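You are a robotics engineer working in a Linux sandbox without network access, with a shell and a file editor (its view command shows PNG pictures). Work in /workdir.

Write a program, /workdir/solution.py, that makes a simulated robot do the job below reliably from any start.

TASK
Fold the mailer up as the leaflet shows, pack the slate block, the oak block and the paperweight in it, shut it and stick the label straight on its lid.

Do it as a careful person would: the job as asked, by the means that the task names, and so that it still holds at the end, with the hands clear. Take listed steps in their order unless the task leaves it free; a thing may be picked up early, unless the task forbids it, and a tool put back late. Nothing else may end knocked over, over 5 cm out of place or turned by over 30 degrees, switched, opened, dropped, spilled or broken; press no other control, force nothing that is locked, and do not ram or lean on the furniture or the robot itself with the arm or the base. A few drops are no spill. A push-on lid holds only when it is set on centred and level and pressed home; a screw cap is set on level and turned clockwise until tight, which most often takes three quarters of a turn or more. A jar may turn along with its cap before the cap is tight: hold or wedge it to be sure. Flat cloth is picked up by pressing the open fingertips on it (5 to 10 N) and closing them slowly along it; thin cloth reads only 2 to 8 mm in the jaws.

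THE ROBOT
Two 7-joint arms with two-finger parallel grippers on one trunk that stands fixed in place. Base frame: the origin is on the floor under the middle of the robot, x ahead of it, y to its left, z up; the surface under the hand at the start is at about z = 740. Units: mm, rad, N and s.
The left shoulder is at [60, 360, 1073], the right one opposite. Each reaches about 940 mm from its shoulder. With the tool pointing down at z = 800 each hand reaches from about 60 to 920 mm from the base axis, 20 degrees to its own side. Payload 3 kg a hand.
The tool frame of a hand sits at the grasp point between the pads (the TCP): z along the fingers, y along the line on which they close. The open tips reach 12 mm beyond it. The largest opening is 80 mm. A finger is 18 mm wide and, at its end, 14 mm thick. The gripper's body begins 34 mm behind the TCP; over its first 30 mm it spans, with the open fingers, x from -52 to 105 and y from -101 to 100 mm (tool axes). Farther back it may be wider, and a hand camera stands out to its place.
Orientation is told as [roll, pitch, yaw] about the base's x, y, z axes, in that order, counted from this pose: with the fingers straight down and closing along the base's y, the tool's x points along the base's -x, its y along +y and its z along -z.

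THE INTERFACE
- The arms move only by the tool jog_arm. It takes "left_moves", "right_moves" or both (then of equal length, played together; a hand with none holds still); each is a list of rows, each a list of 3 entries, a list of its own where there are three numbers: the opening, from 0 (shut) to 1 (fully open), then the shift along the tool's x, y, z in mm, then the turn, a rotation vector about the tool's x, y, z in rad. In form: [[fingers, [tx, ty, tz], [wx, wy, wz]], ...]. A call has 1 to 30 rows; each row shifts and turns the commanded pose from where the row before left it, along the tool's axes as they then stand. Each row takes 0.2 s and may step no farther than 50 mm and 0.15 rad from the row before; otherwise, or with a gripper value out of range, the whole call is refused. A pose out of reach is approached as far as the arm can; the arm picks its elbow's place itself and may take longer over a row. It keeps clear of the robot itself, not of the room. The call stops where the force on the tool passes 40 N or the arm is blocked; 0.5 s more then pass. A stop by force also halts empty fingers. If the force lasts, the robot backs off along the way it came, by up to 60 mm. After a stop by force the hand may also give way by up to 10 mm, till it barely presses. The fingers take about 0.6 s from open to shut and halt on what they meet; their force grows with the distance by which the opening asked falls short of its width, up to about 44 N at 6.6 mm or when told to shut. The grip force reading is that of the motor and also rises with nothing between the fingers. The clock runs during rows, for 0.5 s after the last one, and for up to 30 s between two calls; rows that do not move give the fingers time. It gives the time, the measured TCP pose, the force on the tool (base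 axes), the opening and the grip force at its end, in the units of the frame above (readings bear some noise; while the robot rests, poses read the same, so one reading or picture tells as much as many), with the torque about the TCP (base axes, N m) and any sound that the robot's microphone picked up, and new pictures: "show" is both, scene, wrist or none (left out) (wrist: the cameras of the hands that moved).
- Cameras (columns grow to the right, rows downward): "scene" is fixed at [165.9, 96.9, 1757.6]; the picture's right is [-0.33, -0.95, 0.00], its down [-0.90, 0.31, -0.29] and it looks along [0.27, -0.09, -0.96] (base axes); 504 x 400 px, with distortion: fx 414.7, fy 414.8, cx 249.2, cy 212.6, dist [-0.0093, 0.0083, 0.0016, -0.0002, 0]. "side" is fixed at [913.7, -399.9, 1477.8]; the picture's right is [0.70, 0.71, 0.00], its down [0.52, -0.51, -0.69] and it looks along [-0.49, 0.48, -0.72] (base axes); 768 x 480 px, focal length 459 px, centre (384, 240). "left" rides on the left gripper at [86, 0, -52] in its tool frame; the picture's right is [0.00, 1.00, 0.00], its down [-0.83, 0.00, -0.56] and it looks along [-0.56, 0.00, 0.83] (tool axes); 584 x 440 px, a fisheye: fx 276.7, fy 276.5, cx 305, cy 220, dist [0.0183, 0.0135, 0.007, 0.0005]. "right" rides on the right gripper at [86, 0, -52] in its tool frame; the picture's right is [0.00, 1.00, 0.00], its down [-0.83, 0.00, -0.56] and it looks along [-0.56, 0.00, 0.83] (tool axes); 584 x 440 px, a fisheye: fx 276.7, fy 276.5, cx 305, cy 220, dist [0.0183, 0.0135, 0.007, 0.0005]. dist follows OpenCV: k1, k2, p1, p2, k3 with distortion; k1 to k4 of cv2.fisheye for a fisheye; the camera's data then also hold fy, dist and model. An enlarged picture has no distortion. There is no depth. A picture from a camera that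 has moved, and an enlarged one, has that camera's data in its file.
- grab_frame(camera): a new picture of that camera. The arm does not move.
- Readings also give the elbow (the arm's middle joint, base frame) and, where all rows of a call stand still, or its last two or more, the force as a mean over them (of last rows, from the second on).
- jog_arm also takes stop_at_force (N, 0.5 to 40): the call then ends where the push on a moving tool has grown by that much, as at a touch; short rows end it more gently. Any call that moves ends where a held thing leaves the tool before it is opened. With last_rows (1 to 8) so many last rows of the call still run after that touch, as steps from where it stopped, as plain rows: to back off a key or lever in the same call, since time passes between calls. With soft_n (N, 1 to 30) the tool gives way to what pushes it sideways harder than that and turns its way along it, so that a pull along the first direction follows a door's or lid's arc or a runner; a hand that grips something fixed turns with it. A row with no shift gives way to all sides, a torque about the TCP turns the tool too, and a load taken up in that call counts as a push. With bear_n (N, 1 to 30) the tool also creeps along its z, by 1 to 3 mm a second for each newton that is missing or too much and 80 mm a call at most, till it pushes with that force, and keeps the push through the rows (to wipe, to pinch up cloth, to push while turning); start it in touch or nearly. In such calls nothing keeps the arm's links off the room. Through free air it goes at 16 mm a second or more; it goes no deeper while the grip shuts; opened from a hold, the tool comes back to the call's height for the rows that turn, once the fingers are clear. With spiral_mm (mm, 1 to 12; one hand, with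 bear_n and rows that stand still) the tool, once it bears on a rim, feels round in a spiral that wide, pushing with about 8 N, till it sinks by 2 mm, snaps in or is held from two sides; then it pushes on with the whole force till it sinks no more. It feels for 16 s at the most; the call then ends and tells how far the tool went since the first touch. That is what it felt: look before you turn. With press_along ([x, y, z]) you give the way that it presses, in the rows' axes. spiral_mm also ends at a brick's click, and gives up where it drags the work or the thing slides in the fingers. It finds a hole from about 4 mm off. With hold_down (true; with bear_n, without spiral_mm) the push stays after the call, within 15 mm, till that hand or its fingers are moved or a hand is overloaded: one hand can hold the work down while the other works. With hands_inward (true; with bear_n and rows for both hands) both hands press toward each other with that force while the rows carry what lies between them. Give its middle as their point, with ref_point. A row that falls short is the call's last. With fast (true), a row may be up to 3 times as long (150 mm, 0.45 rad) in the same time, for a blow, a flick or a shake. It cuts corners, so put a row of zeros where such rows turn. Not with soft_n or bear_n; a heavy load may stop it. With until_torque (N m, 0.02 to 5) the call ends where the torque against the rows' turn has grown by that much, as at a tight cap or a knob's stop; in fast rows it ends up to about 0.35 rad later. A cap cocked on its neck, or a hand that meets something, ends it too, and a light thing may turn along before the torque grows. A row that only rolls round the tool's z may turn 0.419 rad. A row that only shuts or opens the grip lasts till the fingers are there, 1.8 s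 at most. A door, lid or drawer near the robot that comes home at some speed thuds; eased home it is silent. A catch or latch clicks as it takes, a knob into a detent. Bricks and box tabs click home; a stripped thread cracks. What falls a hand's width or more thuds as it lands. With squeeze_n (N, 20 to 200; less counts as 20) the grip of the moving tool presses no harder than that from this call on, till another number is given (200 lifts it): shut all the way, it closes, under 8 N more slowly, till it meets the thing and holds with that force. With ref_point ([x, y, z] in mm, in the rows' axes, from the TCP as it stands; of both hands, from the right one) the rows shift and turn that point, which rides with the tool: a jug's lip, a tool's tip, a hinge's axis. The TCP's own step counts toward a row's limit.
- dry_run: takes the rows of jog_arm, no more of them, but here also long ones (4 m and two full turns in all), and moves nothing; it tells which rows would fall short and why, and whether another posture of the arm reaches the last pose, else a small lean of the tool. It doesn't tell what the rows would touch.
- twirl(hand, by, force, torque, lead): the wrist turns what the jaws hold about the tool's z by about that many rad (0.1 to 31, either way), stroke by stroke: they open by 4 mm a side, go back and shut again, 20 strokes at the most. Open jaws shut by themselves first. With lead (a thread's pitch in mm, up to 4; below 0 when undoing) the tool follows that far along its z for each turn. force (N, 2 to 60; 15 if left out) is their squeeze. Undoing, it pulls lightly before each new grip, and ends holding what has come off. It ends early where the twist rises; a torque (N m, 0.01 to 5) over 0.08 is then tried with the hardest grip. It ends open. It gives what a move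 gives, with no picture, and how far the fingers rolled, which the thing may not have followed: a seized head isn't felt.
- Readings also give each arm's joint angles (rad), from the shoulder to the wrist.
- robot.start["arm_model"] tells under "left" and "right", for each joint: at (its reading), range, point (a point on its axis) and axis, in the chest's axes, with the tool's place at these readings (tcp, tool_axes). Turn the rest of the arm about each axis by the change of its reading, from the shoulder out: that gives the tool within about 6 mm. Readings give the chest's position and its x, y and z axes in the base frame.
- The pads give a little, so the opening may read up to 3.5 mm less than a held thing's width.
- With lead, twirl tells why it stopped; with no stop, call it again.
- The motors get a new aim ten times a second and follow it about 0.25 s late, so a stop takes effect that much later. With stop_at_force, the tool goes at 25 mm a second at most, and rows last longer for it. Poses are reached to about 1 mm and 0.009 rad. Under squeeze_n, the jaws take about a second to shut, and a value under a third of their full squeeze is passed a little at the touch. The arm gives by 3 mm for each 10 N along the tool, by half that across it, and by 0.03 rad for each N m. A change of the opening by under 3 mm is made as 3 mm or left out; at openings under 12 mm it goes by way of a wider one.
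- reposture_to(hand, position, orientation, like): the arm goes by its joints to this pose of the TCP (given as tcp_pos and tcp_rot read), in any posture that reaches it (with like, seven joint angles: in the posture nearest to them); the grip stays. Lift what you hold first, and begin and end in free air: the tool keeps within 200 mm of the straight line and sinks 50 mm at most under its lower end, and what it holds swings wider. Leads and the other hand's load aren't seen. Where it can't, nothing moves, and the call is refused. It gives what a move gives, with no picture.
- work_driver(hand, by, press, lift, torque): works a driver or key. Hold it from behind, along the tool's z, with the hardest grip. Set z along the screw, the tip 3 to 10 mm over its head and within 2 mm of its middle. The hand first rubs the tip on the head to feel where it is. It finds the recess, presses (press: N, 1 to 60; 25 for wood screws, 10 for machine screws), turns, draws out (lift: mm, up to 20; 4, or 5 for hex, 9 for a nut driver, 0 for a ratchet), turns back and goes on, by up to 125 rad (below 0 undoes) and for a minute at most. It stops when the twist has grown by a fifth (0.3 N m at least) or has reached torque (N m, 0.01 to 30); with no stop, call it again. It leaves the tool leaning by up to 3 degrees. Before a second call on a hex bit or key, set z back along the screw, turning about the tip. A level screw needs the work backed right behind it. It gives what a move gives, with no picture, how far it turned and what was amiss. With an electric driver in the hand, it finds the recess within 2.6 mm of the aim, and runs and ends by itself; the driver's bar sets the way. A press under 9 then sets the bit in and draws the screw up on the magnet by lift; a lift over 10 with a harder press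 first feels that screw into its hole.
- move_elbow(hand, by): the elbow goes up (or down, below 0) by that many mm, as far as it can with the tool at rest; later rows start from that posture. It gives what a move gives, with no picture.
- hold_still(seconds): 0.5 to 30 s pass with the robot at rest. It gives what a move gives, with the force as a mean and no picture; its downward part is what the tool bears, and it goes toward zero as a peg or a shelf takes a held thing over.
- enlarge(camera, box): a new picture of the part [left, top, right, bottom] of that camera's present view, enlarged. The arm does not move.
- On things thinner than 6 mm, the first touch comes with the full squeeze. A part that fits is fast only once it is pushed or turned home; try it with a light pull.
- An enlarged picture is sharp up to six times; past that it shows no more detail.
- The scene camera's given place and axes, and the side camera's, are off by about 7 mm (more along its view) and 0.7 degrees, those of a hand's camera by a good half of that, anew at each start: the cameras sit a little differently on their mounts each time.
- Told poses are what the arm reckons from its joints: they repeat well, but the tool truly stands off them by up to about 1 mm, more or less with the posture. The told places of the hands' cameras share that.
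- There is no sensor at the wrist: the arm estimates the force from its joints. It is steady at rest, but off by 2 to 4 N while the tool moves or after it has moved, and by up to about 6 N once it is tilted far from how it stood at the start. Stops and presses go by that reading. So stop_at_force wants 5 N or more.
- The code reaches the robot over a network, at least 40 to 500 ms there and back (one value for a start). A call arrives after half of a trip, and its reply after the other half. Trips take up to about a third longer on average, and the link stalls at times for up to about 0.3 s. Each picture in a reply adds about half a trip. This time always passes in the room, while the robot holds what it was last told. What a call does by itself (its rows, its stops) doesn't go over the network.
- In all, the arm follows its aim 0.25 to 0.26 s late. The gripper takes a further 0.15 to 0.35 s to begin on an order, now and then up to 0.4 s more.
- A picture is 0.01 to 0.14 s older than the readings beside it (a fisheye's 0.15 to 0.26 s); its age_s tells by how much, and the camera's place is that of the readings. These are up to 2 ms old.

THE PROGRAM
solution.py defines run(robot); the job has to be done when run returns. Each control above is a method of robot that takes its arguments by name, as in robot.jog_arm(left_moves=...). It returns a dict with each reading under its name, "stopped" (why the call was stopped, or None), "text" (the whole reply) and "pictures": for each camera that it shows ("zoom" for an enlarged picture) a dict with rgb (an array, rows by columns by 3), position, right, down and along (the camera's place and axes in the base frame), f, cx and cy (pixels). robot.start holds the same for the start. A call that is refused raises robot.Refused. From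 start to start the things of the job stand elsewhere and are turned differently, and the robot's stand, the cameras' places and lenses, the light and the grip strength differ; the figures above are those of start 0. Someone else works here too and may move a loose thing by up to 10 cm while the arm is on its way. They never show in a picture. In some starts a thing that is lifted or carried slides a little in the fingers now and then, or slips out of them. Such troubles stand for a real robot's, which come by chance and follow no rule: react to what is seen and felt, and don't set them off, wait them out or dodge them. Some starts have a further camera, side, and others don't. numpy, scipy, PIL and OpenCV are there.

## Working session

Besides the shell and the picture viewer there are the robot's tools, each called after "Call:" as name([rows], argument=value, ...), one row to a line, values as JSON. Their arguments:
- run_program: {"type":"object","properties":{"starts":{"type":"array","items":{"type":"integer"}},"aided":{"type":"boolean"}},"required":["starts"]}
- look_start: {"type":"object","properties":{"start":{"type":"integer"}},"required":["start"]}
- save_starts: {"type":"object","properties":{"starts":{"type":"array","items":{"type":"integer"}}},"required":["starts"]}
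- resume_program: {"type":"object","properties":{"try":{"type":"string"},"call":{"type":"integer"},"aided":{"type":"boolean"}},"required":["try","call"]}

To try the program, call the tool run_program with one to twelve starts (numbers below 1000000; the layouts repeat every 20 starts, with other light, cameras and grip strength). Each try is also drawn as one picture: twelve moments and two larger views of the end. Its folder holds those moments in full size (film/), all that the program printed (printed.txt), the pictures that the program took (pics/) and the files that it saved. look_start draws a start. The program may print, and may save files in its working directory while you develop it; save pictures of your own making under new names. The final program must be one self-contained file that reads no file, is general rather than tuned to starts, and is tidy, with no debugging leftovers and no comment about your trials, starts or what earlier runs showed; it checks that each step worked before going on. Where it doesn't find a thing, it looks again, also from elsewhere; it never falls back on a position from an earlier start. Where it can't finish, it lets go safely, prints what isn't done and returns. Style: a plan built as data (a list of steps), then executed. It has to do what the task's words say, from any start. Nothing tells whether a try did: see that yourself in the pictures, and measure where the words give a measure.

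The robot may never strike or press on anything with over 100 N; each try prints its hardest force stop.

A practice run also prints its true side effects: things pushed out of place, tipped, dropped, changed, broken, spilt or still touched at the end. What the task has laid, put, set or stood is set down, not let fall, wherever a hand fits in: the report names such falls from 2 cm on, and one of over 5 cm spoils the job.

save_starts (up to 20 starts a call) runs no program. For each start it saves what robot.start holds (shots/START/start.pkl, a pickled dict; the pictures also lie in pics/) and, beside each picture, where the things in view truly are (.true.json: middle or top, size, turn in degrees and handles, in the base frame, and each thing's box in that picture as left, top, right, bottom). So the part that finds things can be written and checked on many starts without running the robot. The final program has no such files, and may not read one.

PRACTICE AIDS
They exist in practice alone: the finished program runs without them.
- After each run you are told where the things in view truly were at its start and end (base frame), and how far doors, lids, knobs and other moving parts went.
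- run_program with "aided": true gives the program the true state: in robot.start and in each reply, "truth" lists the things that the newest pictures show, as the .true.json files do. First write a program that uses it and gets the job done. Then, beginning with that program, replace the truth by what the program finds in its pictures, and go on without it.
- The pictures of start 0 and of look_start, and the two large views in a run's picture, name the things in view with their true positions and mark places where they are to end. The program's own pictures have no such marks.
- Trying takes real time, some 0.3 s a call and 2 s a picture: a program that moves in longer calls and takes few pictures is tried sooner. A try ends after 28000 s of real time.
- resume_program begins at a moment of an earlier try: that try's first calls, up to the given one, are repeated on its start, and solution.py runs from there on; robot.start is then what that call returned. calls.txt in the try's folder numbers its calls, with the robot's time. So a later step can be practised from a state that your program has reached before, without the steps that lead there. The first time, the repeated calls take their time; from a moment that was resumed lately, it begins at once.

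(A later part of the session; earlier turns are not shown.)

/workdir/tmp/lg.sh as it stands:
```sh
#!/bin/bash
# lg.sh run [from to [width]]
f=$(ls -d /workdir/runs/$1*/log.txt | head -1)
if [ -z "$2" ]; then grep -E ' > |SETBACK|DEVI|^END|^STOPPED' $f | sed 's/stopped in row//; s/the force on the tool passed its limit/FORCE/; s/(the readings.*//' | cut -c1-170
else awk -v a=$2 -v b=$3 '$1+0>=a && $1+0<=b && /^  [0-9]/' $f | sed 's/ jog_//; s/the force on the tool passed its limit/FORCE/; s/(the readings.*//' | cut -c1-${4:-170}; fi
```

Call:
run_program(starts=[240,249,258,247,257,269,254,252,244,248], aided=true)

```text
start 240: the program ran to its end; ended at 1569 s after 695 calls; force stops 0; side effects: none; picture: runs/113_start240/film.png
truly, at the start (base frame, mm): mailer middle [357.0, 135.0, 741.0], turned -65.0 degrees; slate block middle [608.0, -68.0, 748.0], turned -150.0 degrees; mailer inside top [360.0, 136.0, 743.0], turned -65.0 degrees; oak block middle [707.0, -150.0, 748.0], turned -143.0 degrees; paperweight middle [514.0, -224.0, 749.0], turned -55.0 degrees; label middle [548.0, 406.0, 815.0], turned -72.0 degrees; mailer left lid wing middle [465.0, 301.0, 741.0], turned to 0.0 degrees (shut 90.0, open 0.0); mailer lid middle [510.0, 205.0, 741.0], turned to -0.0 degrees (shut 90.0, open 0.0); mailer left back ear middle [386.0, 272.0, 741.0], turned to 0.0 degrees (shut 90.0, open 0.0); mailer tuck flap middle [582.0, 238.0, 741.0], turned to -0.0 degrees (shut 90.0, open 0.0); mailer back wall middle [434.0, 170.0, 741.0], turned to -0.0 degrees (shut 90.0, open 0.0); label feeder middle [586.0, 419.0, 777.0], turned -72.0 degrees; mailer left outer wall middle [304.0, 250.0, 741.0], turned to -0.0 degrees (shut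 90.0, open 0.0); mailer right lid wing middle [554.0, 107.0, 741.0], turned to 0.0 degrees (shut 90.0, open 0.0); mailer left wall top middle [288.0, 284.0, 741.0], turned to -0.0 degrees (shut 90.0, open 0.0); lamp plug middle [690.0, -460.0, 932.0], turned 0.0 degrees
truly, at the end (base frame, mm): mailer middle [444.0, 31.0, 741.0], turned -90.0 degrees; slate block middle [440.0, 83.0, 751.0], turned -180.0 degrees; mailer inside top [448.0, 31.0, 743.0], turned -90.0 degrees; oak block middle [439.0, 43.0, 751.0], turned -180.0 degrees; paperweight middle [439.0, -5.0, 752.0], turned 0.0 degrees; label middle [443.0, 15.0, 808.0], turned -91.0 degrees; polishing cloth middle [385.0, -504.0, 861.0], its own corners [[286.0, -397.0, 861.0], [275.0, -591.0, 861.0], [472.0, -604.0, 862.0], [483.0, -410.0, 862.0]], 100% lying open; silver polish tin lid middle [555.0, -500.0, 879.0], turned -90.0 degrees; silver polish tin middle [555.0, -500.0, 870.0], turned -90.0 degrees; mailer left wall top middle [444.0, 121.0, 808.0], turned to 93.4 degrees (shut 90.0, open 0.0); label feeder middle [586.0, 419.0, 777.0], turned -72.0 degrees; lamp plug middle [690.0, -460.0, 932.0], turned 0.0 degrees; mailer right wall top middle [444.0, -59.0, 808.0], turned to 93.3 degrees (shut 90.0, open 0.0); mailer left outer wall middle [444.0, 124.0, 775.0], turned to 89.6 degrees (shut 90.0, open 0.0); mailer left lid wing middle [446.0, 114.0, 782.0], turned to 88.2 degrees (shut 90.0, open 0.0); mailer left front ear middle [415.0, 121.0, 774.0], turned to 89.5 degrees (shut 90.0, open 0.0)
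truly, parts that move: mailer left lid wing turns from 90 (shut) to 0 (open) degrees: 0 at the start, -1.4 to 90.5 on the way, 88.2 at the end; mailer lid turns from 90 (shut) to 0 (open) degrees: -0 at the start, -5 to 91.5 on the way, 91.5 at the end; mailer left back ear turns from 90 (shut) to 0 (open) degrees: 0 at the start, -1.1 to 160.5 on the way, 89.5 at the end; mailer tuck flap turns from 90 (shut) to 0 (open) degrees: -0 at the start, -0.3 to 116.6 on the way, 88.1 at the end; mailer back wall turns from 90 (shut) to 0 (open) degrees: -0 at the start, -0.2 to 91.2 on the way, 91 at the end; mailer left outer wall turns from 90 (shut) to 0 (open) degrees: -0 at the start, -1 to 90.5 on the way, 89.6 at the end; mailer right lid wing turns from 90 (shut) to 0 (open) degrees: 0 at the start, -8.8 to 92.4 on the way, 88.1 at the end; mailer left wall top turns from 90 (shut) to 0 (open) degrees: -0 at the start, -0.1 to 99.1 on the way, 93.4 at the end

start 249: the program ran to its end; ended at 1814 s after 782 calls; force stops 1, the hardest at 40 N; side effects: none; picture: runs/113_start249/film.png
truly, at the start (base frame, mm): mailer middle [356.0, 194.0, 741.0], turned -97.0 degrees; slate block middle [605.0, -1.0, 748.0], turned -135.0 degrees; mailer inside top [360.0, 193.0, 743.0], turned -97.0 degrees; oak block middle [422.0, -136.0, 748.0], turned 94.0 degrees; paperweight middle [514.0, -164.0, 749.0], turned 42.0 degrees; label middle [449.0, 459.0, 815.0], turned -52.0 degrees; label feeder middle [480.0, 484.0, 777.0], turned -52.0 degrees; mailer right lid wing middle [509.0, 67.0, 741.0], turned to 0.0 degrees (shut 90.0, open 0.0); mailer right back ear middle [425.0, 71.0, 741.0], turned to 0.0 degrees (shut 90.0, open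 0.0); silver polish tin lid middle [505.0, -400.0, 879.0], turned -90.0 degrees; mailer right inner wall middle [331.0, -5.0, 741.0], turned to -0.0 degrees (shut 90.0, open 0.0); silver polish tin middle [505.0, -400.0, 870.0], turned -90.0 degrees; mailer right wall top middle [336.0, 31.0, 741.0], turned to -0.0 degrees (shut 90.0, open 0.0); mailer left inner wall middle [382.0, 392.0, 741.0], turned to -0.0 degrees (shut 90.0, open 0.0); mailer left back ear middle [453.0, 295.0, 741.0], turned to 0.0 degrees (shut 90.0, open 0.0); mailer left wall top middle [377.0, 356.0, 741.0], turned to -0.0 degrees (shut 90.0, open 0.0)
truly, at the end (base frame, mm): mailer middle [469.0, 70.0, 741.0], turned -86.0 degrees; slate block middle [459.0, 124.0, 751.0], turned 4.0 degrees; mailer inside top [473.0, 71.0, 743.0], turned -86.0 degrees; oak block middle [461.0, 85.0, 751.0], turned -175.0 degrees; paperweight middle [468.0, 35.0, 752.0], turned 5.0 degrees; label middle [472.0, 60.0, 808.0], turned -86.0 degrees; silver polish tin lid middle [505.0, -400.0, 879.0], turned -90.0 degrees; silver polish tin middle [505.0, -400.0, 870.0], turned -90.0 degrees; polishing cloth middle [335.0, -404.0, 861.0], its own corners [[236.0, -297.0, 861.0], [225.0, -491.0, 861.0], [422.0, -504.0, 862.0], [433.0, -310.0, 862.0]], 100% lying open; lamp plug middle [640.0, -360.0, 932.0], turned 0.0 degrees; mailer left wall top middle [462.0, 160.0, 808.0], turned to 92.2 degrees (shut 90.0, open 0.0); mailer left outer wall middle [462.0, 164.0, 775.0], turned to 89.6 degrees (shut 90.0, open 0.0); mailer left lid wing middle [465.0, 153.0, 782.0], turned to 89.0 degrees (shut 90.0, open 0.0); mailer left front ear middle [433.0, 158.0, 774.0], turned to 89.5 degrees (shut 90.0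, open 0.0); mailer left inner wall middle [463.0, 157.0, 776.0], turned to 87.3 degrees (shut 90.0, open 0.0); label feeder middle [480.0, 484.0, 777.0], turned -52.0 degrees
truly, parts that move: mailer right lid wing turns from 90 (shut) to 0 (open) degrees: 0 at the start, -1.4 to 91.4 on the way, 88.1 at the end; mailer right back ear turns from 90 (shut) to 0 (open) degrees: 0 at the start, -1.2 to 146.3 on the way, 89.5 at the end; mailer right inner wall turns from 90 (shut) to 0 (open) degrees: -0 at the start, -0.2 to 112 on the way, 90.2 at the end; mailer right wall top turns from 90 (shut) to 0 (open) degrees: -0 at the start, -0.2 to 95 on the way, 90.2 at the end; mailer left inner wall turns from 90 (shut) to 0 (open) degrees: -0 at the start, -0 to 108.8 on the way, 87.3 at the end; mailer left back ear turns from 90 (shut) to 0 (open) degrees: 0 at the start, -6.5 to 161.9 on the way, 89.5 at the end; mailer left wall top turns from 90 (shut) to 0 (open) degrees: -0 at the start, -0.6 to 98.9 on the way, 92.2 at the end; mailer left outer wall turns from 90 (shut) to 0 (open) degrees: -0 at the start, -0.9 to 90.5 on the way, 89.6 at the end

start 258: the program ran to its end; ended at 801 s after 411 calls; force stops 0; side effects: none; picture: runs/113_start258/film.png
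truly, at the start (base frame, mm): mailer middle [523.0, 149.0, 741.0], turned -88.0 degrees; slate block middle [814.0, -150.0, 748.0], turned -90.0 degrees; mailer inside top [527.0, 149.0, 743.0], turned -88.0 degrees; oak block middle [659.0, -68.0, 748.0], turned -178.0 degrees; paperweight middle [729.0, -253.0, 749.0], turned -1.0 degrees; label middle [647.0, 379.0, 815.0], turned -83.0 degrees; mailer left outer wall middle [518.0, 275.0, 741.0], turned to -0.0 degrees (shut 90.0, open 0.0); mailer left back ear middle [602.0, 264.0, 741.0], turned to 0.0 degrees (shut 90.0, open 0.0); mailer right inner wall middle [531.0, -51.0, 741.0], turned to -0.0 degrees (shut 90.0, open 0.0); mailer left wall top middle [517.0, 312.0, 741.0], turned to -0.0 degrees (shut 90.0, open 0.0); mailer left inner wall middle [516.0, 348.0, 741.0], turned to -0.0 degrees (shut 90.0, open 0.0); label feeder middle [687.0, 384.0, 777.0], turned -83.0 degrees; mailer right wall top middle [529.0, -15.0, 741.0], turned to -0.0 degrees (shut 90.0, open 0.0); mailer back wall middle [608.0, 152.0, 741.0], turned to -0.0 degrees (shut 90.0, open 0.0); mailer left front ear middle [435.0, 258.0, 741.0], turned to -0.0 degrees (shut 90.0, open 0.0); mailer left lid wing middle [687.0, 261.0, 741.0], turned to 0.0 degrees (shut 90.0, open 0.0)
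truly, at the end (base frame, mm): mailer middle [504.0, 91.0, 741.0], turned -76.0 degrees; slate block middle [846.0, -243.0, 748.0], turned -81.0 degrees; mailer inside top [508.0, 92.0, 743.0], turned -76.0 degrees; oak block middle [654.0, -171.0, 748.0], turned -180.0 degrees; paperweight middle [754.0, -194.0, 749.0], turned 0.0 degrees; label middle [647.0, 379.0, 815.0], turned -83.0 degrees; mailer left lid wing middle [529.0, 207.0, 858.0], turned to 0.0 degrees (shut 90.0, open 0.0); mailer tuck flap middle [556.0, 104.0, 938.0], turned to 0.9 degrees (shut 90.0, open 0.0); polishing cloth middle [535.0, -455.0, 861.0], its own corners [[436.0, -347.0, 861.0], [425.0, -541.0, 861.0], [622.0, -554.0, 862.0], [633.0, -360.0, 862.0]], 100% lying open; mailer left wall top middle [482.0, 178.0, 809.0], turned to 87.0 degrees (shut 90.0, open 0.0); mailer left outer wall middle [481.0, 182.0, 775.0], turned to 89.6 degrees (shut 90.0, open 0.0); mailer lid middle [556.0, 104.0, 858.0], turned to -0.3 degrees (shut 90.0, open 0.0); mailer left inner wall middle [483.0, 175.0, 776.0], turned to 92.4 degrees (shut 90.0, open 0.0); mailer left front ear middle [454.0, 171.0, 774.0], turned to 89.6 degrees (shut 90.0, open 0.0); mailer left back ear middle [510.0, 185.0, 774.0], turned to 89.6 degrees (shut 90.0, open 0.0); silver polish tin lid middle [705.0, -450.0, 879.0], turned -90.0 degrees
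truly, parts that move: mailer left outer wall turns from 90 (shut) to 0 (open) degrees: -0 at the start, -1.1 to 90.5 on the way, 89.6 at the end; mailer left back ear turns from 90 (shut) to 0 (open) degrees: 0 at the start, -1.2 to 160.7 on the way, 89.6 at the end; mailer right inner wall turns from 90 (shut) to 0 (open) degrees: -0 at the start, -0 to 109.7 on the way, 88.2 at the end; mailer left wall top turns from 90 (shut) to 0 (open) degrees: -0 at the start, -0.2 to 99.1 on the way, 87 at the end; mailer left inner wall turns from 90 (shut) to 0 (open) degrees: -0 at the start, -0.2 to 108.7 on the way, 92.4 at the end; mailer right wall top turns from 90 (shut) to 0 (open) degrees: -0 at the start, -0.7 to 92.2 on the way, 91.2 at the end; mailer back wall turns from 90 (shut) to 0 (open) degrees: -0 at the start, -0.2 to 90 on the way, 89.3 at the end; mailer left front ear turns from 90 (shut) to 0 (open) degrees: -0 at the start, -10.4 to 160.5 on the way, 89.6 at the end
Stopped: found no safe way to pack the slate block. Not done: pack the slate block, pack the oak block, pack the paperweight, crease the tuck, crease the lid, crease the left wing, crease the right wing, put the wings in, shut the lid, lay the label on, press the label down

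start 247: the program ran to its end; ended at 1606 s after 797 calls; force stops 0; side effects: none; picture: runs/113_start247/film.png
truly, at the start (base frame, mm): mailer middle [611.0, 207.0, 742.0], turned -100.0 degrees; slate block middle [701.0, -182.0, 748.0], turned -124.0 degrees; mailer inside top [615.0, 207.0, 743.0], turned -100.0 degrees; oak block middle [681.0, -299.0, 748.0], turned -125.0 degrees; paperweight middle [767.0, -46.0, 749.0], turned -128.0 degrees; label middle [755.0, 388.0, 815.0], turned -102.0 degrees; mailer left outer wall middle [633.0, 333.0, 742.0], turned to -0.0 degrees (shut 90.0, open 0.0); mailer left front ear middle [548.0, 333.0, 742.0], turned to -0.0 degrees (shut 90.0, open 0.0); mailer front wall middle [527.0, 222.0, 742.0], turned to 0.0 degrees (shut 90.0, open 0.0); mailer left wall top middle [639.0, 369.0, 742.0], turned to 0.0 degrees (shut 90.0, open 0.0); polishing cloth middle [585.0, -504.0, 861.0], its own corners [[486.0, -397.0, 861.0], [475.0, -591.0, 861.0], [672.0, -604.0, 862.0], [683.0, -410.0, 862.0]], 100% lying open; mailer left back ear middle [713.0, 304.0, 742.0], turned to 0.0 degrees (shut 90.0, open 0.0); mailer back wall middle [695.0, 193.0, 742.0], turned to -0.0 degrees (shut 90.0, open 0.0); mailer left inner wall middle [645.0, 404.0, 741.0], turned to 0.0 degrees (shut 90.0, open 0.0); silver polish tin lid middle [755.0, -500.0, 879.0], turned -90.0 degrees; label feeder middle [795.0, 380.0, 777.0], turned -102.0 degrees
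truly, at the end (base frame, mm): mailer middle [560.0, 30.0, 741.0], turned -88.0 degrees; slate block middle [553.0, 83.0, 751.0], turned -179.0 degrees; oak block middle [555.0, 42.0, 751.0], turned 1.0 degrees; paperweight middle [556.0, -5.0, 752.0], turned -178.0 degrees; label middle [558.0, 16.0, 808.0], turned -89.0 degrees; polishing cloth middle [585.0, -504.0, 861.0], its own corners [[486.0, -397.0, 861.0], [475.0, -591.0, 861.0], [672.0, -604.0, 862.0], [683.0, -410.0, 862.0]], 100% lying open; mailer left wall top middle [558.0, 120.0, 808.0], turned to 92.1 degrees (shut 90.0, open 0.0); mailer left front ear middle [529.0, 119.0, 774.0], turned to 89.5 degrees (shut 90.0, open 0.0); mailer right wall top middle [563.0, -60.0, 808.0], turned to 90.5 degrees (shut 90.0, open 0.0); mailer left outer wall middle [558.0, 123.0, 775.0], turned to 89.6 degrees (shut 90.0, open 0.0); mailer left lid wing middle [560.0, 112.0, 782.0], turned to 89.0 degrees (shut 90.0, open 0.0); mailer left inner wall middle [558.0, 116.0, 776.0], turned to 87.4 degrees (shut 90.0, open 0.0); mailer right outer wall middle [563.0, -64.0, 775.0], turned to 89.6 degrees (shut 90.0, open 0.0); mailer right lid wing middle [564.0, -53.0, 782.0], turned to 88.1 degrees (shut 90.0, open 0.0); mailer right inner wall middle [563.0, -57.0, 776.0], turned to 89.8 degrees (shut 90.0, open 0.0); mailer right back ear middle [591.0, -59.0, 773.0], turned to 89.5 degrees (shut 90.0, open 0.0)
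truly, parts that move: mailer left outer wall turns from 90 (shut) to 0 (open) degrees: -0 at the start, -0.9 to 90.5 on the way, 89.6 at the end; mailer left front ear turns from 90 (shut) to 0 (open) degrees: -0 at the start, -12.9 to 161.5 on the way, 89.5 at the end; mailer front wall turns from 90 (shut) to 0 (open) degrees: 0 at the start, 0 to 141.3 on the way, 89.3 at the end; mailer left wall top turns from 90 (shut) to 0 (open) degrees: 0 at the start, -0.7 to 98.9 on the way, 92.1 at the end; mailer left back ear turns from 90 (shut) to 0 (open) degrees: 0 at the start, -3.7 to 160.4 on the way, 89.5 at the end; mailer back wall turns from 90 (shut) to 0 (open) degrees: -0 at the start, -0.2 to 91.1 on the way, 91 at the end; mailer left inner wall turns from 90 (shut) to 0 (open) degrees: 0 at the start, 0 to 109.8 on the way, 87.4 at the end; mailer right inner wall turns from 90 (shut) to 0 (open) degrees: 0 at the start, 0 to 111.2 on the way, 89.8 at the end

start 257: the program ran to its end; ended at 1350 s after 674 calls; force stops 0; side effects: none; picture: runs/113_start257/film.png
truly, at the start (base frame, mm): mailer middle [535.0, 118.0, 741.0], turned -71.0 degrees; slate block middle [431.0, -170.0, 748.0], turned -37.0 degrees; mailer inside top [539.0, 119.0, 743.0], turned -71.0 degrees; oak block middle [605.0, -190.0, 748.0], turned -127.0 degrees; paperweight middle [765.0, -137.0, 749.0], turned 159.0 degrees; label middle [543.0, 395.0, 815.0], turned -82.0 degrees; silver polish tin lid middle [605.0, -500.0, 879.0], turned -90.0 degrees; lamp plug middle [740.0, -460.0, 932.0], turned 0.0 degrees; silver polish tin middle [605.0, -500.0, 870.0], turned -90.0 degrees; mailer right inner wall middle [599.0, -71.0, 741.0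], turned to -0.0 degrees (shut 90.0, open 0.0); label feeder middle [584.0, 400.0, 777.0], turned -82.0 degrees; mailer right wall top middle [587.0, -37.0, 741.0], turned to -0.0 degrees (shut 90.0, open 0.0); polishing cloth middle [435.0, -504.0, 861.0], its own corners [[336.0, -397.0, 861.0], [325.0, -591.0, 861.0], [522.0, -604.0, 862.0], [533.0, -410.0, 862.0]], 100% lying open; mailer left back ear middle [578.0, 252.0, 741.0], turned to 0.0 degrees (shut 90.0, open 0.0); mailer left wall top middle [483.0, 274.0, 741.0], turned to -0.0 degrees (shut 90.0, open 0.0); mailer left inner wall middle [471.0, 308.0, 741.0], turned to -0.0 degrees (shut 90.0, open 0.0)
truly, at the end (base frame, mm): mailer middle [445.0, 33.0, 741.0], turned -86.0 degrees; slate block middle [435.0, 84.0, 751.0], turned 4.0 degrees; mailer inside top [449.0, 33.0, 743.0], turned -86.0 degrees; oak block middle [439.0, 44.0, 751.0], turned -176.0 degrees; paperweight middle [444.0, -4.0, 752.0], turned 5.0 degrees; label middle [445.0, 17.0, 808.0], turned -86.0 degrees; polishing cloth middle [435.0, -504.0, 861.0], its own corners [[336.0, -397.0, 861.0], [325.0, -591.0, 861.0], [522.0, -604.0, 862.0], [533.0, -410.0, 862.0]], 100% lying open; mailer left wall top middle [439.0, 123.0, 808.0], turned to 93.4 degrees (shut 90.0, open 0.0); silver polish tin lid middle [605.0, -500.0, 879.0], turned -90.0 degrees; silver polish tin middle [605.0, -500.0, 870.0], turned -90.0 degrees; label feeder middle [584.0, 400.0, 777.0], turned -82.0 degrees; mailer right wall top middle [451.0, -57.0, 808.0], turned to 93.4 degrees (shut 90.0, open 0.0); mailer left outer wall middle [439.0, 126.0, 775.0], turned to 89.6 degrees (shut 90.0, open 0.0); mailer left lid wing middle [441.0, 115.0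, 782.0], turned to 89.1 degrees (shut 90.0, open 0.0); mailer left inner wall middle [439.0, 119.0, 775.0], turned to 86.0 degrees (shut 90.0, open 0.0); mailer left back ear middle [467.0, 125.0, 773.0], turned to 89.5 degrees (shut 90.0, open 0.0)
truly, parts that move: mailer right inner wall turns from 90 (shut) to 0 (open) degrees: -0 at the start, -0 to 110.3 on the way, 87 at the end; mailer right wall top turns from 90 (shut) to 0 (open) degrees: -0 at the start, -0.6 to 95 on the way, 93.4 at the end; mailer left back ear turns from 90 (shut) to 0 (open) degrees: 0 at the start, -1.3 to 161.3 on the way, 89.5 at the end; mailer left wall top turns from 90 (shut) to 0 (open) degrees: -0 at the start, -0.2 to 99 on the way, 93.4 at the end; mailer left inner wall turns from 90 (shut) to 0 (open) degrees: -0 at the start, -0.1 to 108.6 on the way, 86 at the end; mailer left outer wall turns from 90 (shut) to 0 (open) degrees: -0 at the start, -1.2 to 90.5 on the way, 89.6 at the end; mailer left front ear turns from 90 (shut) to 0 (open) degrees: -0 at the start, -9.8 to 159.9 on the way, 89.5 at the end; mailer right front ear turns from 90 (shut) to 0 (open) degrees: -0 at the start, -9.8 to 156.7 on the way, 89.5 at the end

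start 269: the program ran to its end; ended at 1560 s after 760 calls; force stops 0; side effects: none; picture: runs/113_start269/film.png
truly, at the start (base frame, mm): mailer middle [356.0, 194.0, 741.0], turned -97.0 degrees; slate block middle [605.0, -1.0, 748.0], turned -135.0 degrees; mailer inside top [360.0, 193.0, 743.0], turned -97.0 degrees; oak block middle [422.0, -136.0, 748.0], turned 94.0 degrees; paperweight middle [514.0, -164.0, 749.0], turned 42.0 degrees; label middle [449.0, 459.0, 815.0], turned -52.0 degrees; mailer left back ear middle [453.0, 295.0, 741.0], turned to 0.0 degrees (shut 90.0, open 0.0); mailer left lid wing middle [536.0, 278.0, 741.0], turned to 0.0 degrees (shut 90.0, open 0.0); mailer left outer wall middle [372.0, 320.0, 741.0], turned to -0.0 degrees (shut 90.0, open 0.0); mailer back wall middle [441.0, 183.0, 741.0], turned to -0.0 degrees (shut 90.0, open 0.0); mailer left wall top middle [377.0, 356.0, 741.0], turned to -0.0 degrees (shut 90.0, open 0.0); mailer lid middle [523.0, 172.0, 741.0], turned to -0.0 degrees (shut 90.0, open 0.0); mailer left inner wall middle [382.0, 392.0, 741.0], turned to -0.0 degrees (shut 90.0, open 0.0); label feeder middle [480.0, 484.0, 777.0], turned -52.0 degrees; mailer tuck flap middle [602.0, 162.0, 741.0], turned to -0.0 degrees (shut 90.0, open 0.0); mailer left front ear middle [288.0, 316.0, 741.0], turned to -0.0 degrees (shut 90.0, open 0.0)
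truly, at the end (base frame, mm): mailer middle [479.0, 74.0, 741.0], turned -86.0 degrees; slate block middle [468.0, 125.0, 751.0], turned -176.0 degrees; mailer inside top [483.0, 74.0, 743.0], turned -86.0 degrees; oak block middle [472.0, 85.0, 751.0], turned -176.0 degrees; paperweight middle [475.0, 38.0, 752.0], turned -176.0 degrees; label middle [478.0, 61.0, 808.0], turned -84.0 degrees; silver polish tin lid middle [505.0, -400.0, 879.0], turned -90.0 degrees; silver polish tin middle [505.0, -400.0, 870.0], turned -90.0 degrees; polishing cloth middle [335.0, -404.0, 861.0], its own corners [[236.0, -297.0, 861.0], [225.0, -491.0, 861.0], [422.0, -504.0, 862.0], [433.0, -310.0, 862.0]], 100% lying open; lamp plug middle [640.0, -360.0, 932.0], turned 0.0 degrees; mailer left wall top middle [473.0, 164.0, 808.0], turned to 93.4 degrees (shut 90.0, open 0.0); mailer left outer wall middle [473.0, 167.0, 775.0], turned to 89.6 degrees (shut 90.0, open 0.0); mailer left lid wing middle [475.0, 156.0, 782.0], turned to 89.1 degrees (shut 90.0, open 0.0); mailer left front ear middle [444.0, 162.0, 774.0], turned to 89.5 degrees (shut 90.0, open 0.0); mailer left inner wall middle [473.0, 160.0, 775.0], turned to 86.0 degrees (shut 90.0, open 0.0); label feeder middle [480.0, 484.0, 777.0], turned -52.0 degrees
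truly, parts that move: mailer left back ear turns from 90 (shut) to 0 (open) degrees: 0 at the start, -3.8 to 160.8 on the way, 89.5 at the end; mailer left lid wing turns from 90 (shut) to 0 (open) degrees: 0 at the start, -7.1 to 91.7 on the way, 89.1 at the end; mailer left outer wall turns from 90 (shut) to 0 (open) degrees: -0 at the start, -0.7 to 90.5 on the way, 89.6 at the end; mailer back wall turns from 90 (shut) to 0 (open) degrees: -0 at the start, -0.2 to 91.2 on the way, 91.1 at the end; mailer left wall top turns from 90 (shut) to 0 (open) degrees: -0 at the start, -0.7 to 99.1 on the way, 93.4 at the end; mailer lid turns from 90 (shut) to 0 (open) degrees: -0 at the start, -5.1 to 91.5 on the way, 91.5 at the end; mailer left inner wall turns from 90 (shut) to 0 (open) degrees: -0 at the start, -0 to 103.1 on the way, 86 at the end; mailer tuck flap turns from 90 (shut) to 0 (open) degrees: -0 at the start, -0 to 112.3 on the way, 88.1 at the end

start 254: the program ran to its end; ended at 1513 s after 698 calls; force stops 0; side effects: none; picture: runs/113_start254/film.png
truly, at the start (base frame, mm): mailer middle [364.0, 50.0, 741.0], turned -78.0 degrees; slate block middle [692.0, -154.0, 748.0], turned 94.0 degrees; mailer inside top [368.0, 51.0, 743.0], turned -78.0 degrees; oak block middle [603.0, -119.0, 748.0], turned -155.0 degrees; paperweight middle [684.0, 31.0, 749.0], turned 82.0 degrees; label middle [430.0, 490.0, 815.0], turned -124.0 degrees; silver polish tin lid middle [555.0, -450.0, 879.0], turned -90.0 degrees; silver polish tin middle [555.0, -450.0, 870.0], turned -90.0 degrees; label feeder middle [463.0, 468.0, 777.0], turned -124.0 degrees; mailer right inner wall middle [406.0, -145.0, 741.0], turned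 to -0.0 degrees (shut 90.0, open 0.0); mailer right wall top middle [399.0, -110.0, 741.0], turned to -0.0 degrees (shut 90.0, open 0.0); mailer right back ear middle [469.0, -42.0, 741.0], turned to 0.0 degrees (shut 90.0, open 0.0); polishing cloth middle [385.0, -454.0, 861.0], its own corners [[286.0, -347.0, 861.0], [275.0, -541.0, 861.0], [472.0, -554.0, 862.0], [483.0, -360.0, 862.0]], 100% lying open; mailer right outer wall middle [391.0, -74.0, 741.0], turned to -0.0 degrees (shut 90.0, open 0.0); mailer right lid wing middle [551.0, -18.0, 741.0], turned to 0.0 degrees (shut 90.0, open 0.0); mailer left lid wing middle [505.0, 190.0, 741.0], turned to 0.0 degrees (shut 90.0, open 0.0)
truly, at the end (base frame, mm): mailer middle [444.0, 81.0, 741.0], turned -88.0 degrees; slate block middle [437.0, 135.0, 751.0], turned -179.0 degrees; mailer inside top [448.0, 81.0, 743.0], turned -88.0 degrees; oak block middle [438.0, 94.0, 751.0], turned -179.0 degrees; paperweight middle [439.0, 46.0, 752.0], turned -178.0 degrees; label middle [444.0, 67.0, 809.0], turned -88.0 degrees; polishing cloth middle [385.0, -454.0, 861.0], its own corners [[286.0, -347.0, 861.0], [275.0, -541.0, 861.0], [472.0, -554.0, 862.0], [483.0, -360.0, 862.0]], 100% lying open; silver polish tin lid middle [555.0, -450.0, 879.0], turned -90.0 degrees; silver polish tin middle [555.0, -450.0, 870.0], turned -90.0 degrees; mailer left wall top middle [441.0, 171.0, 808.0], turned to 93.3 degrees (shut 90.0, open 0.0); lamp plug middle [690.0, -410.0, 932.0], turned 0.0 degrees; label feeder middle [464.0, 467.0, 777.0], turned -124.0 degrees; mailer left lid wing middle [444.0, 163.0, 782.0], turned to 88.9 degrees (shut 90.0, open 0.0); mailer left outer wall middle [441.0, 174.0, 775.0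], turned to 89.6 degrees (shut 90.0, open 0.0); mailer left inner wall middle [442.0, 167.0, 775.0], turned to 86.3 degrees (shut 90.0, open 0.0); mailer left front ear middle [412.0, 170.0, 774.0], turned to 89.5 degrees (shut 90.0, open 0.0)
truly, parts that move: mailer right inner wall turns from 90 (shut) to 0 (open) degrees: -0 at the start, -0 to 110.8 on the way, 87.5 at the end; mailer right wall top turns from 90 (shut) to 0 (open) degrees: -0 at the start, -0.7 to 95 on the way, 92.9 at the end; mailer right back ear turns from 90 (shut) to 0 (open) degrees: 0 at the start, -6.3 to 144.3 on the way, 89.5 at the end; mailer right outer wall turns from 90 (shut) to 0 (open) degrees: -0 at the start, -0 to 90.4 on the way, 89.6 at the end; mailer right lid wing turns from 90 (shut) to 0 (open) degrees: 0 at the start, -7.8 to 92.3 on the way, 88.1 at the end; mailer left lid wing turns from 90 (shut) to 0 (open) degrees: 0 at the start, -1.3 to 89.5 on the way, 88.9 at the end; mailer left back ear turns from 90 (shut) to 0 (open) degrees: 0 at the start, -1.1 to 162 on the way, 89.5 at the end; mailer left inner wall turns from 90 (shut) to 0 (open) degrees: -0 at the start, -0.1 to 107.5 on the way, 86.3 at the end

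start 252: the program ran to its end; ended at 1509 s after 724 calls; force stops 0; side effects: none; picture: runs/113_start252/film.png
truly, at the start (base frame, mm): mailer middle [484.0, 141.0, 741.0], turned -129.0 degrees; slate block middle [701.0, -135.0, 748.0], turned 49.0 degrees; mailer inside top [487.0, 138.0, 743.0], turned -129.0 degrees; oak block middle [595.0, -157.0, 748.0], turned -124.0 degrees; paperweight middle [792.0, -147.0, 749.0], turned -95.0 degrees; label middle [695.0, 438.0, 815.0], turned -115.0 degrees; mailer left front ear middle [489.0, 281.0, 741.0], turned to -0.0 degrees (shut 90.0, open 0.0); mailer left outer wall middle [563.0, 240.0, 741.0], turned to -0.0 degrees (shut 90.0, open 0.0); mailer front wall middle [418.0, 194.0, 741.0], turned to 0.0 degrees (shut 90.0, open 0.0); mailer left wall top middle [586.0, 269.0, 741.0], turned to -0.0 degrees (shut 90.0, open 0.0); mailer left back ear middle [620.0, 177.0, 741.0], turned to 0.0 degrees (shut 90.0, open 0.0); mailer left inner wall middle [608.0, 297.0, 741.0], turned to -0.0 degrees (shut 90.0, open 0.0); mailer back wall middle [551.0, 88.0, 741.0], turned to -0.0 degrees (shut 90.0, open 0.0); mailer right front ear middle [349.0, 105.0, 741.0], turned to -0.0 degrees (shut 90.0, open 0.0); mailer right outer wall middle [405.0, 41.0, 741.0], turned to -0.0 degrees (shut 90.0, open 0.0); mailer left lid wing middle [682.0, 120.0, 741.0], turned to 0.0 degrees (shut 90.0, open 0.0)
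truly, at the end (base frame, mm): mailer middle [502.0, 24.0, 741.0], turned -90.0 degrees; slate block middle [497.0, 77.0, 751.0], turned -1.0 degrees; mailer inside top [506.0, 24.0, 743.0], turned -90.0 degrees; oak block middle [497.0, 36.0, 751.0], turned 0.0 degrees; paperweight middle [496.0, -12.0, 752.0], turned 0.0 degrees; label middle [501.0, 9.0, 808.0], turned -91.0 degrees; polishing cloth middle [485.0, -504.0, 861.0], its own corners [[386.0, -397.0, 861.0], [375.0, -591.0, 861.0], [572.0, -604.0, 862.0], [583.0, -410.0, 862.0]], 100% lying open; mailer left wall top middle [503.0, 115.0, 808.0], turned to 93.3 degrees (shut 90.0, open 0.0); mailer right wall top middle [502.0, -66.0, 808.0], turned to 92.8 degrees (shut 90.0, open 0.0); mailer left front ear middle [473.0, 115.0, 774.0], turned to 89.5 degrees (shut 90.0, open 0.0); silver polish tin lid middle [655.0, -500.0, 879.0], turned -90.0 degrees; mailer left outer wall middle [503.0, 118.0, 775.0], turned to 89.6 degrees (shut 90.0, open 0.0); mailer left lid wing middle [505.0, 107.0, 782.0], turned to 89.0 degrees (shut 90.0, open 0.0); mailer left inner wall middle [503.0, 111.0, 775.0], turned to 86.2 degrees (shut 90.0, open 0.0); silver polish tin middle [655.0, -500.0, 870.0], turned -90.0 degrees; mailer right front ear middle [472.0, -66.0, 774.0], turned to 89.5 degrees (shut 90.0, open 0.0)
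truly, parts that move: mailer left front ear turns from 90 (shut) to 0 (open) degrees: -0 at the start, -10.1 to 160.4 on the way, 89.5 at the end; mailer left outer wall turns from 90 (shut) to 0 (open) degrees: -0 at the start, -0.8 to 90.5 on the way, 89.6 at the end; mailer front wall turns from 90 (shut) to 0 (open) degrees: 0 at the start, 0 to 139.9 on the way, 89.3 at the end; mailer left wall top turns from 90 (shut) to 0 (open) degrees: -0 at the start, -0.7 to 99 on the way, 93.3 at the end; mailer left back ear turns from 90 (shut) to 0 (open) degrees: 0 at the start, -6.5 to 161.2 on the way, 89.5 at the end; mailer left inner wall turns from 90 (shut) to 0 (open) degrees: -0 at the start, -0 to 109.7 on the way, 86.2 at the end; mailer back wall turns from 90 (shut) to 0 (open) degrees: -0 at the start, -0.2 to 91.1 on the way, 91 at the end; mailer right front ear turns from 90 (shut) to 0 (open) degrees: -0 at the start, -10.1 to 158 on the way, 89.5 at the end

start 244: the program ran to its end; ended at 1513 s after 714 calls; force stops 1, the hardest at 40 N; side effects: none; picture: runs/113_start244/film.png
truly, at the start (base frame, mm): mailer middle [358.0, 77.0, 741.0], turned -74.0 degrees; slate block middle [545.0, -211.0, 748.0], turned -137.0 degrees; mailer inside top [361.0, 78.0, 743.0], turned -74.0 degrees; oak block middle [641.0, -278.0, 748.0], turned 62.0 degrees; paperweight middle [608.0, -115.0, 749.0], turned -73.0 degrees; label middle [566.0, 387.0, 815.0], turned -122.0 degrees; label feeder middle [600.0, 366.0, 777.0], turned -122.0 degrees; silver polish tin lid middle [555.0, -500.0, 879.0], turned -90.0 degrees; silver polish tin middle [555.0, -500.0, 870.0], turned -90.0 degrees; mailer left lid wing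 middle [489.0, 226.0, 741.0], turned to 0.0 degrees (shut 90.0, open 0.0); mailer tuck flap middle [596.0, 146.0, 741.0], turned to -0.0 degrees (shut 90.0, open 0.0); mailer right inner wall middle [413.0, -115.0, 741.0], turned to -0.0 degrees (shut 90.0, open 0.0); mailer lid middle [519.0, 124.0, 741.0], turned to -0.0 degrees (shut 90.0, open 0.0); mailer left back ear middle [406.0, 208.0, 741.0], turned to 0.0 degrees (shut 90.0, open 0.0); mailer right wall top middle [403.0, -80.0, 741.0], turned to -0.0 degrees (shut 90.0, open 0.0); polishing cloth middle [385.0, -504.0, 861.0], its own corners [[286.0, -397.0, 861.0], [275.0, -591.0, 861.0], [472.0, -604.0, 862.0], [483.0, -410.0, 862.0]], 100% lying open
truly, at the end (base frame, mm): mailer middle [477.0, 63.0, 741.0], turned -87.0 degrees; slate block middle [466.0, 113.0, 751.0], turned -177.0 degrees; mailer inside top [481.0, 63.0, 743.0], turned -87.0 degrees; oak block middle [467.0, 74.0, 751.0], turned -177.0 degrees; paperweight middle [473.0, 27.0, 752.0], turned 3.0 degrees; label middle [478.0, 48.0, 808.0], turned -87.0 degrees; polishing cloth middle [385.0, -504.0, 861.0], its own corners [[286.0, -397.0, 861.0], [275.0, -591.0, 861.0], [472.0, -604.0, 862.0], [483.0, -410.0, 862.0]], 100% lying open; silver polish tin lid middle [555.0, -500.0, 879.0], turned -90.0 degrees; mailer left wall top middle [472.0, 153.0, 808.0], turned to 93.6 degrees (shut 90.0, open 0.0); silver polish tin middle [555.0, -500.0, 870.0], turned -90.0 degrees; mailer left outer wall middle [472.0, 156.0, 775.0], turned to 89.6 degrees (shut 90.0, open 0.0); mailer left lid wing middle [474.0, 145.0, 782.0], turned to 88.8 degrees (shut 90.0, open 0.0); mailer left front ear middle [443.0, 151.0, 774.0], turned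 to 89.5 degrees (shut 90.0, open 0.0); label feeder middle [600.0, 366.0, 777.0], turned -122.0 degrees; mailer left inner wall middle [472.0, 149.0, 775.0], turned to 86.0 degrees (shut 90.0, open 0.0); mailer left back ear middle [500.0, 154.0, 773.0], turned to 89.5 degrees (shut 90.0, open 0.0)
truly, parts that move: mailer left lid wing turns from 90 (shut) to 0 (open) degrees: 0 at the start, -1.3 to 90.8 on the way, 88.8 at the end; mailer tuck flap turns from 90 (shut) to 0 (open) degrees: -0 at the start, -0.2 to 110.7 on the way, 88.1 at the end; mailer right inner wall turns from 90 (shut) to 0 (open) degrees: -0 at the start, -0 to 112 on the way, 87.3 at the end; mailer lid turns from 90 (shut) to 0 (open) degrees: -0 at the start, -5.5 to 91.5 on the way, 91.5 at the end; mailer left back ear turns from 90 (shut) to 0 (open) degrees: 0 at the start, -1.2 to 161.5 on the way, 89.5 at the end; mailer right wall top turns from 90 (shut) to 0 (open) degrees: -0 at the start, -0.6 to 95 on the way, 93.1 at the end; mailer left inner wall turns from 90 (shut) to 0 (open) degrees: -0 at the start, -0.2 to 109 on the way, 86 at the end; mailer left wall top turns from 90 (shut) to 0 (open) degrees: -0 at the start, -0.2 to 99.1 on the way, 93.6 at the end

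start 248: the program ran to its end; ended at 1605 s after 679 calls; force stops 0; side effects: none; picture: runs/113_start248/film.png
truly, at the start (base frame, mm): mailer middle [555.0, 78.0, 741.0], turned -90.0 degrees; slate block middle [777.0, -94.0, 748.0], turned -9.0 degrees; mailer inside top [559.0, 78.0, 743.0], turned -90.0 degrees; oak block middle [777.0, -162.0, 748.0], turned 4.0 degrees; paperweight middle [607.0, -241.0, 749.0], turned -11.0 degrees; label middle [692.0, 383.0, 815.0], turned -107.0 degrees; mailer left inner wall middle [557.0, 278.0, 741.0], turned to -0.0 degrees (shut 90.0, open 0.0); mailer left wall top middle [556.0, 242.0, 741.0], turned to -0.0 degrees (shut 90.0, open 0.0); mailer right inner wall middle [554.0, -122.0, 741.0], turned to -0.0 degrees (shut 90.0, open 0.0); mailer left outer wall middle [556.0, 205.0, 741.0], turned to -0.0 degrees (shut 90.0, open 0.0); mailer right wall top middle [554.0, -86.0, 741.0], turned to -0.0 degrees (shut 90.0, open 0.0); mailer left front ear middle [473.0, 191.0, 741.0], turned to -0.0 degrees (shut 90.0, open 0.0); mailer right outer wall middle [554.0, -49.0, 741.0], turned to -0.0 degrees (shut 90.0, open 0.0); mailer right front ear middle [471.0, -34.0, 741.0], turned to -0.0 degrees (shut 90.0, open 0.0); mailer left back ear middle [640.0, 190.0, 741.0], turned to 0.0 degrees (shut 90.0, open 0.0); label feeder middle [731.0, 371.0, 777.0], turned -107.0 degrees
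truly, at the end (base frame, mm): mailer middle [472.0, 32.0, 741.0], turned -91.0 degrees; slate block middle [469.0, 84.0, 751.0], turned -1.0 degrees; mailer inside top [476.0, 32.0, 743.0], turned -91.0 degrees; oak block middle [467.0, 44.0, 751.0], turned -1.0 degrees; paperweight middle [464.0, -4.0, 752.0], turned 179.0 degrees; label middle [468.0, 17.0, 808.0], turned -90.0 degrees; polishing cloth middle [485.0, -504.0, 861.0], its own corners [[386.0, -397.0, 861.0], [375.0, -591.0, 861.0], [572.0, -604.0, 862.0], [583.0, -410.0, 862.0]], 100% lying open; mailer left wall top middle [474.0, 122.0, 808.0], turned to 93.4 degrees (shut 90.0, open 0.0); mailer right wall top middle [471.0, -58.0, 808.0], turned to 93.0 degrees (shut 90.0, open 0.0); mailer left outer wall middle [474.0, 126.0, 775.0], turned to 89.6 degrees (shut 90.0, open 0.0); mailer left front ear middle [445.0, 123.0, 774.0], turned to 89.5 degrees (shut 90.0, open 0.0); mailer left lid wing middle [476.0, 115.0, 782.0], turned to 88.3 degrees (shut 90.0, open 0.0); mailer left inner wall middle [474.0, 119.0, 775.0], turned to 86.7 degrees (shut 90.0, open 0.0); silver polish tin lid middle [655.0, -500.0, 879.0], turned -90.0 degrees; mailer left back ear middle [502.0, 122.0, 773.0], turned to 89.5 degrees (shut 90.0, open 0.0); silver polish tin middle [655.0, -500.0, 870.0], turned -90.0 degrees
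truly, parts that move: mailer left inner wall turns from 90 (shut) to 0 (open) degrees: -0 at the start, -0 to 108.2 on the way, 86.7 at the end; mailer left wall top turns from 90 (shut) to 0 (open) degrees: -0 at the start, -0.6 to 99 on the way, 93.4 at the end; mailer right inner wall turns from 90 (shut) to 0 (open) degrees: -0 at the start, -0 to 111 on the way, 87.4 at the end; mailer left outer wall turns from 90 (shut) to 0 (open) degrees: -0 at the start, -1.1 to 90.5 on the way, 89.6 at the end; mailer right wall top turns from 90 (shut) to 0 (open) degrees: -0 at the start, -0 to 95.1 on the way, 93 at the end; mailer left front ear turns from 90 (shut) to 0 (open) degrees: -0 at the start, -10 to 160.4 on the way, 89.5 at the end; mailer right outer wall turns from 90 (shut) to 0 (open) degrees: -0 at the start, -0 to 90.4 on the way, 89.6 at the end; mailer right front ear turns from 90 (shut) to 0 (open) degrees: -0 at the start, -10 to 157.4 on the way, 89.5 at the end
```

```bash
cd /workdir; cp -r src old/src_v11; tmp/lg.sh 113_start258 | tail -12; for s in 240 249 247 257 269 254 252 244 248; do echo == $s; tmp/lg.sh 113_start$s | grep -E 'SETBACK|DEVI|STUCK|aside|m=-' ; grep -c 'SLOW[0-9][0-9][0-9]' runs/113_start$s/log.txt; done | cut -c1-190
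```

```text
100 t=195 (522,149,-87) [F=82] > slide the mailer (475,45,-90) 1,l m=25 (2r 1s)
115 t=218 (476,44,-90) [F=82] > raise the back wall  -1,r,l m=20 (1r 1s)
160 t=305 (472,43,-89) [F=82 B=78 L=3] > slide the mailer (505,90,-78) 1,l m=25 (39r 21s)
174 t=345 (505,91,-78) [F=82 B=76 L=3] > fold the right ears in  1,l,r m=13 (3r 1s)
212 t=416 (506,91,-77) [F=82 B=63 rFe=87 rBe=87] > raise the right side  1,l,r m=17 (4r 2s)
239 t=463 (507,91,-77) [F=82 B=64 K=7 rFe=87 rBe=87 rO=37] > roll the right side in  1,l,r m=25 (2r 1s)
275 t=529 (504,91,-77) [F=89 B=89 rI=90] > fold the left ears in  -1,r,l m=25 (6r 2s)
313 t=603 (505,91,-76) [F=89 B=89 rI=90 lFe=87 lBe=87] > raise the left side  -1,r,l m=25 (4r 2s)
334 t=644 (505,91,-76) [F=89 B=89 rI=90 lFe=87 lBe=87 lO=37] > roll the left side in  -1,r,l m=25 (2r 1s)
369 t=704 (506,91,-75) [F=89 B=89 rI=90 lI=90] > move the slate block aside ['(755,-170,90)'] r,0,60.0,25 m=19 (36r 2s)
   SETBACK call 377 step 6C: the right jaws shut to 0 mm
387 t=736 (505,91,-75) [F=89 B=89 rI=90 lI=90] > move the paperweight aside ['(755,-195,-180)'] r,270,60.0,0 m=19 (2377r 95s)
== 240
83 t=185 (357,136,-65) [F=82] > move the slate block aside ['(630,-220,0)'] r,0,60.0,0 m=24 (9r 8s)
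105 t=230 (357,136,-65) [F=82] > move the paperweight aside ['(730,-245,90)'] r,0,60.0,0 m=24 (3r 1s)
0
== 249
   SETBACK call 67 step 8M:  9 (left hand): FORCE at 40 N 
108 t=251 (401,193,-86) [F=82] > move the slate block aside ['(680,505,90)'] l,90,60.0,0 m=17 (36r 10s)
129 t=300 (401,192,-86) [F=82] > move the oak block aside ['(280,-170,90)'] l,0,60.0,0 m=24 (6r 2s)
266 t=618 (473,140,-101) [F=82 B=64 L=4 rFe=87 rBe=87] > move the paperweight aside ['(380,-145,0)'] r,0,60.0,0 m=23 (52r 17s)
0
== 247
79 t=165 (611,209,-100) [F=82] > move the slate block aside ['(655,-195,90)'] r,0,60.0,0 m=24 (8r 9s)
103 t=210 (611,209,-100) [F=82] > move the paperweight aside ['(855,-245,0)'] r,0,60.0,25 m=24 (63r 9s)
187 t=374 (521,-4,-91) [F=82 B=77 L=4] > move the slate block aside ['(730,-220,90)'] r,180,60.0,0 m=23 (41r 20s)
419 t=831 (556,71,-77) [F=89 B=89 rI=90 lI=90] > move the paperweight aside ['(605,-245,0)'] r,0,60.0,25 m=21 (756r 23s)
   SETBACK look 24: the slate block is not to be seen
   SETBACK look 25: the slate block is not to be seen
477 t=980 (556,72,-77) [F=89 B=89 rI=90 lI=90] > pack the oak block  r,0,140.0 m=-2 (6694r 366s)
   SETBACK look 28: the oak block is not to be seen
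   SETBACK look 29: the oak block is not to be seen
   SETBACK look 33: the paperweight is not to be seen
   SETBACK look 34: the paperweight is not to be seen
0
== 257
79 t=158 (534,118,-71) [F=82] > move the slate block aside ['(355,-220,-180)'] r,0,60.0,0 m=24 (9r 8s)
0
== 269
81 t=175 (356,194,-97) [F=82] > move the slate block aside ['(280,-170,0)'] l,90,60.0,0 m=15 (121r 13s)
102 t=220 (357,194,-97) [F=82] > move the oak block aside ['(680,455,90)'] l,0,60.0,0 m=16 (15r 3s)
185 t=377 (365,96,-91) [F=82 B=79] > move the paperweight aside ['(580,330,0)'] l,0,300.0,0 m=18 (136r 37s)
437 t=898 (462,100,-78) [F=89 B=89 rI=90 lI=90] > move the slate block aside ['(305,-145,0)'] l,90,60.0,0 m=24 (29r 2s)
0
== 254
157 t=336 (358,49,-76) [F=82 B=79 L=3] > move the oak block aside ['(680,130,0)'] l,0,60.0,0 m=24 (82r 32s)
635 t=1406 (444,81,-88) [F=89 B=89 L=91 K=90 rI=90 rLw=88 lI=90 lLw=88] > lay the label on  1,r,l,18,-22,45 m=-1 (1r 0s)
0
== 252
81 t=173 (484,141,-128) [F=82] > move the slate block aside ['(630,-250,90)'] r,180,60.0,0 m=18 (22r 9s)
101 t=212 (484,140,-128) [F=82] > move the oak block aside ['(780,-250,90)'] r,0,60.0,0 m=24 (3r 1s)
   SETBACK call 444 step 10M: the jaws lost what they held
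   SETBACK call 447 step 3T: the right hand felt nothing under it
   DEVIATES 645 reposture_to left from [1.05, -0.03, -0.41, 2.19, -0.01, 0.98, -0.94] model [1.3, 0.01, -0.92, 2.08, 0.25, 1.11, -1.22] real [0.9, 0.01, -0.53, 2.08, 0.25
   DEVIATES 714 reposture_to left from [1.52, -0.04, -0.37, 2.29, -0.94, 1.22, -2.9] model [1.65, 0.01, -0.92, 2.09, -0.52, 1.37, -2.7] real [1.27, 0.0, -0.55, 2.09, -0.5
0
== 244
78 t=170 (361,77,-71) [F=82] > move the slate block aside ['(580,-220,0)'] r,0,60.0,0 m=24 (9r 9s)
99 t=211 (361,77,-71) [F=82] > move the paperweight aside ['(705,-195,90)'] r,0,60.0,0 m=24 (3r 1s)
   SETBACK call 420 step 10M: the jaws lost what they held
   SETBACK call 423 step 3T:  7 (right hand): FORCE at 40 N 
0
== 248
79 t=190 (554,78,-90) [F=82] > move the slate block aside ['(705,-245,0)'] r,0,60.0,25 m=20 (27r 3s)
99 t=229 (554,78,-90) [F=82] > move the oak block aside ['(505,-245,0)'] r,0,60.0,0 m=24 (2r 1s)
166 t=373 (549,79,-91) [F=82 B=79 L=4] > move the oak block aside ['(430,-245,0)'] r,0,60.0,0 m=24 (32r 17s)
0
```

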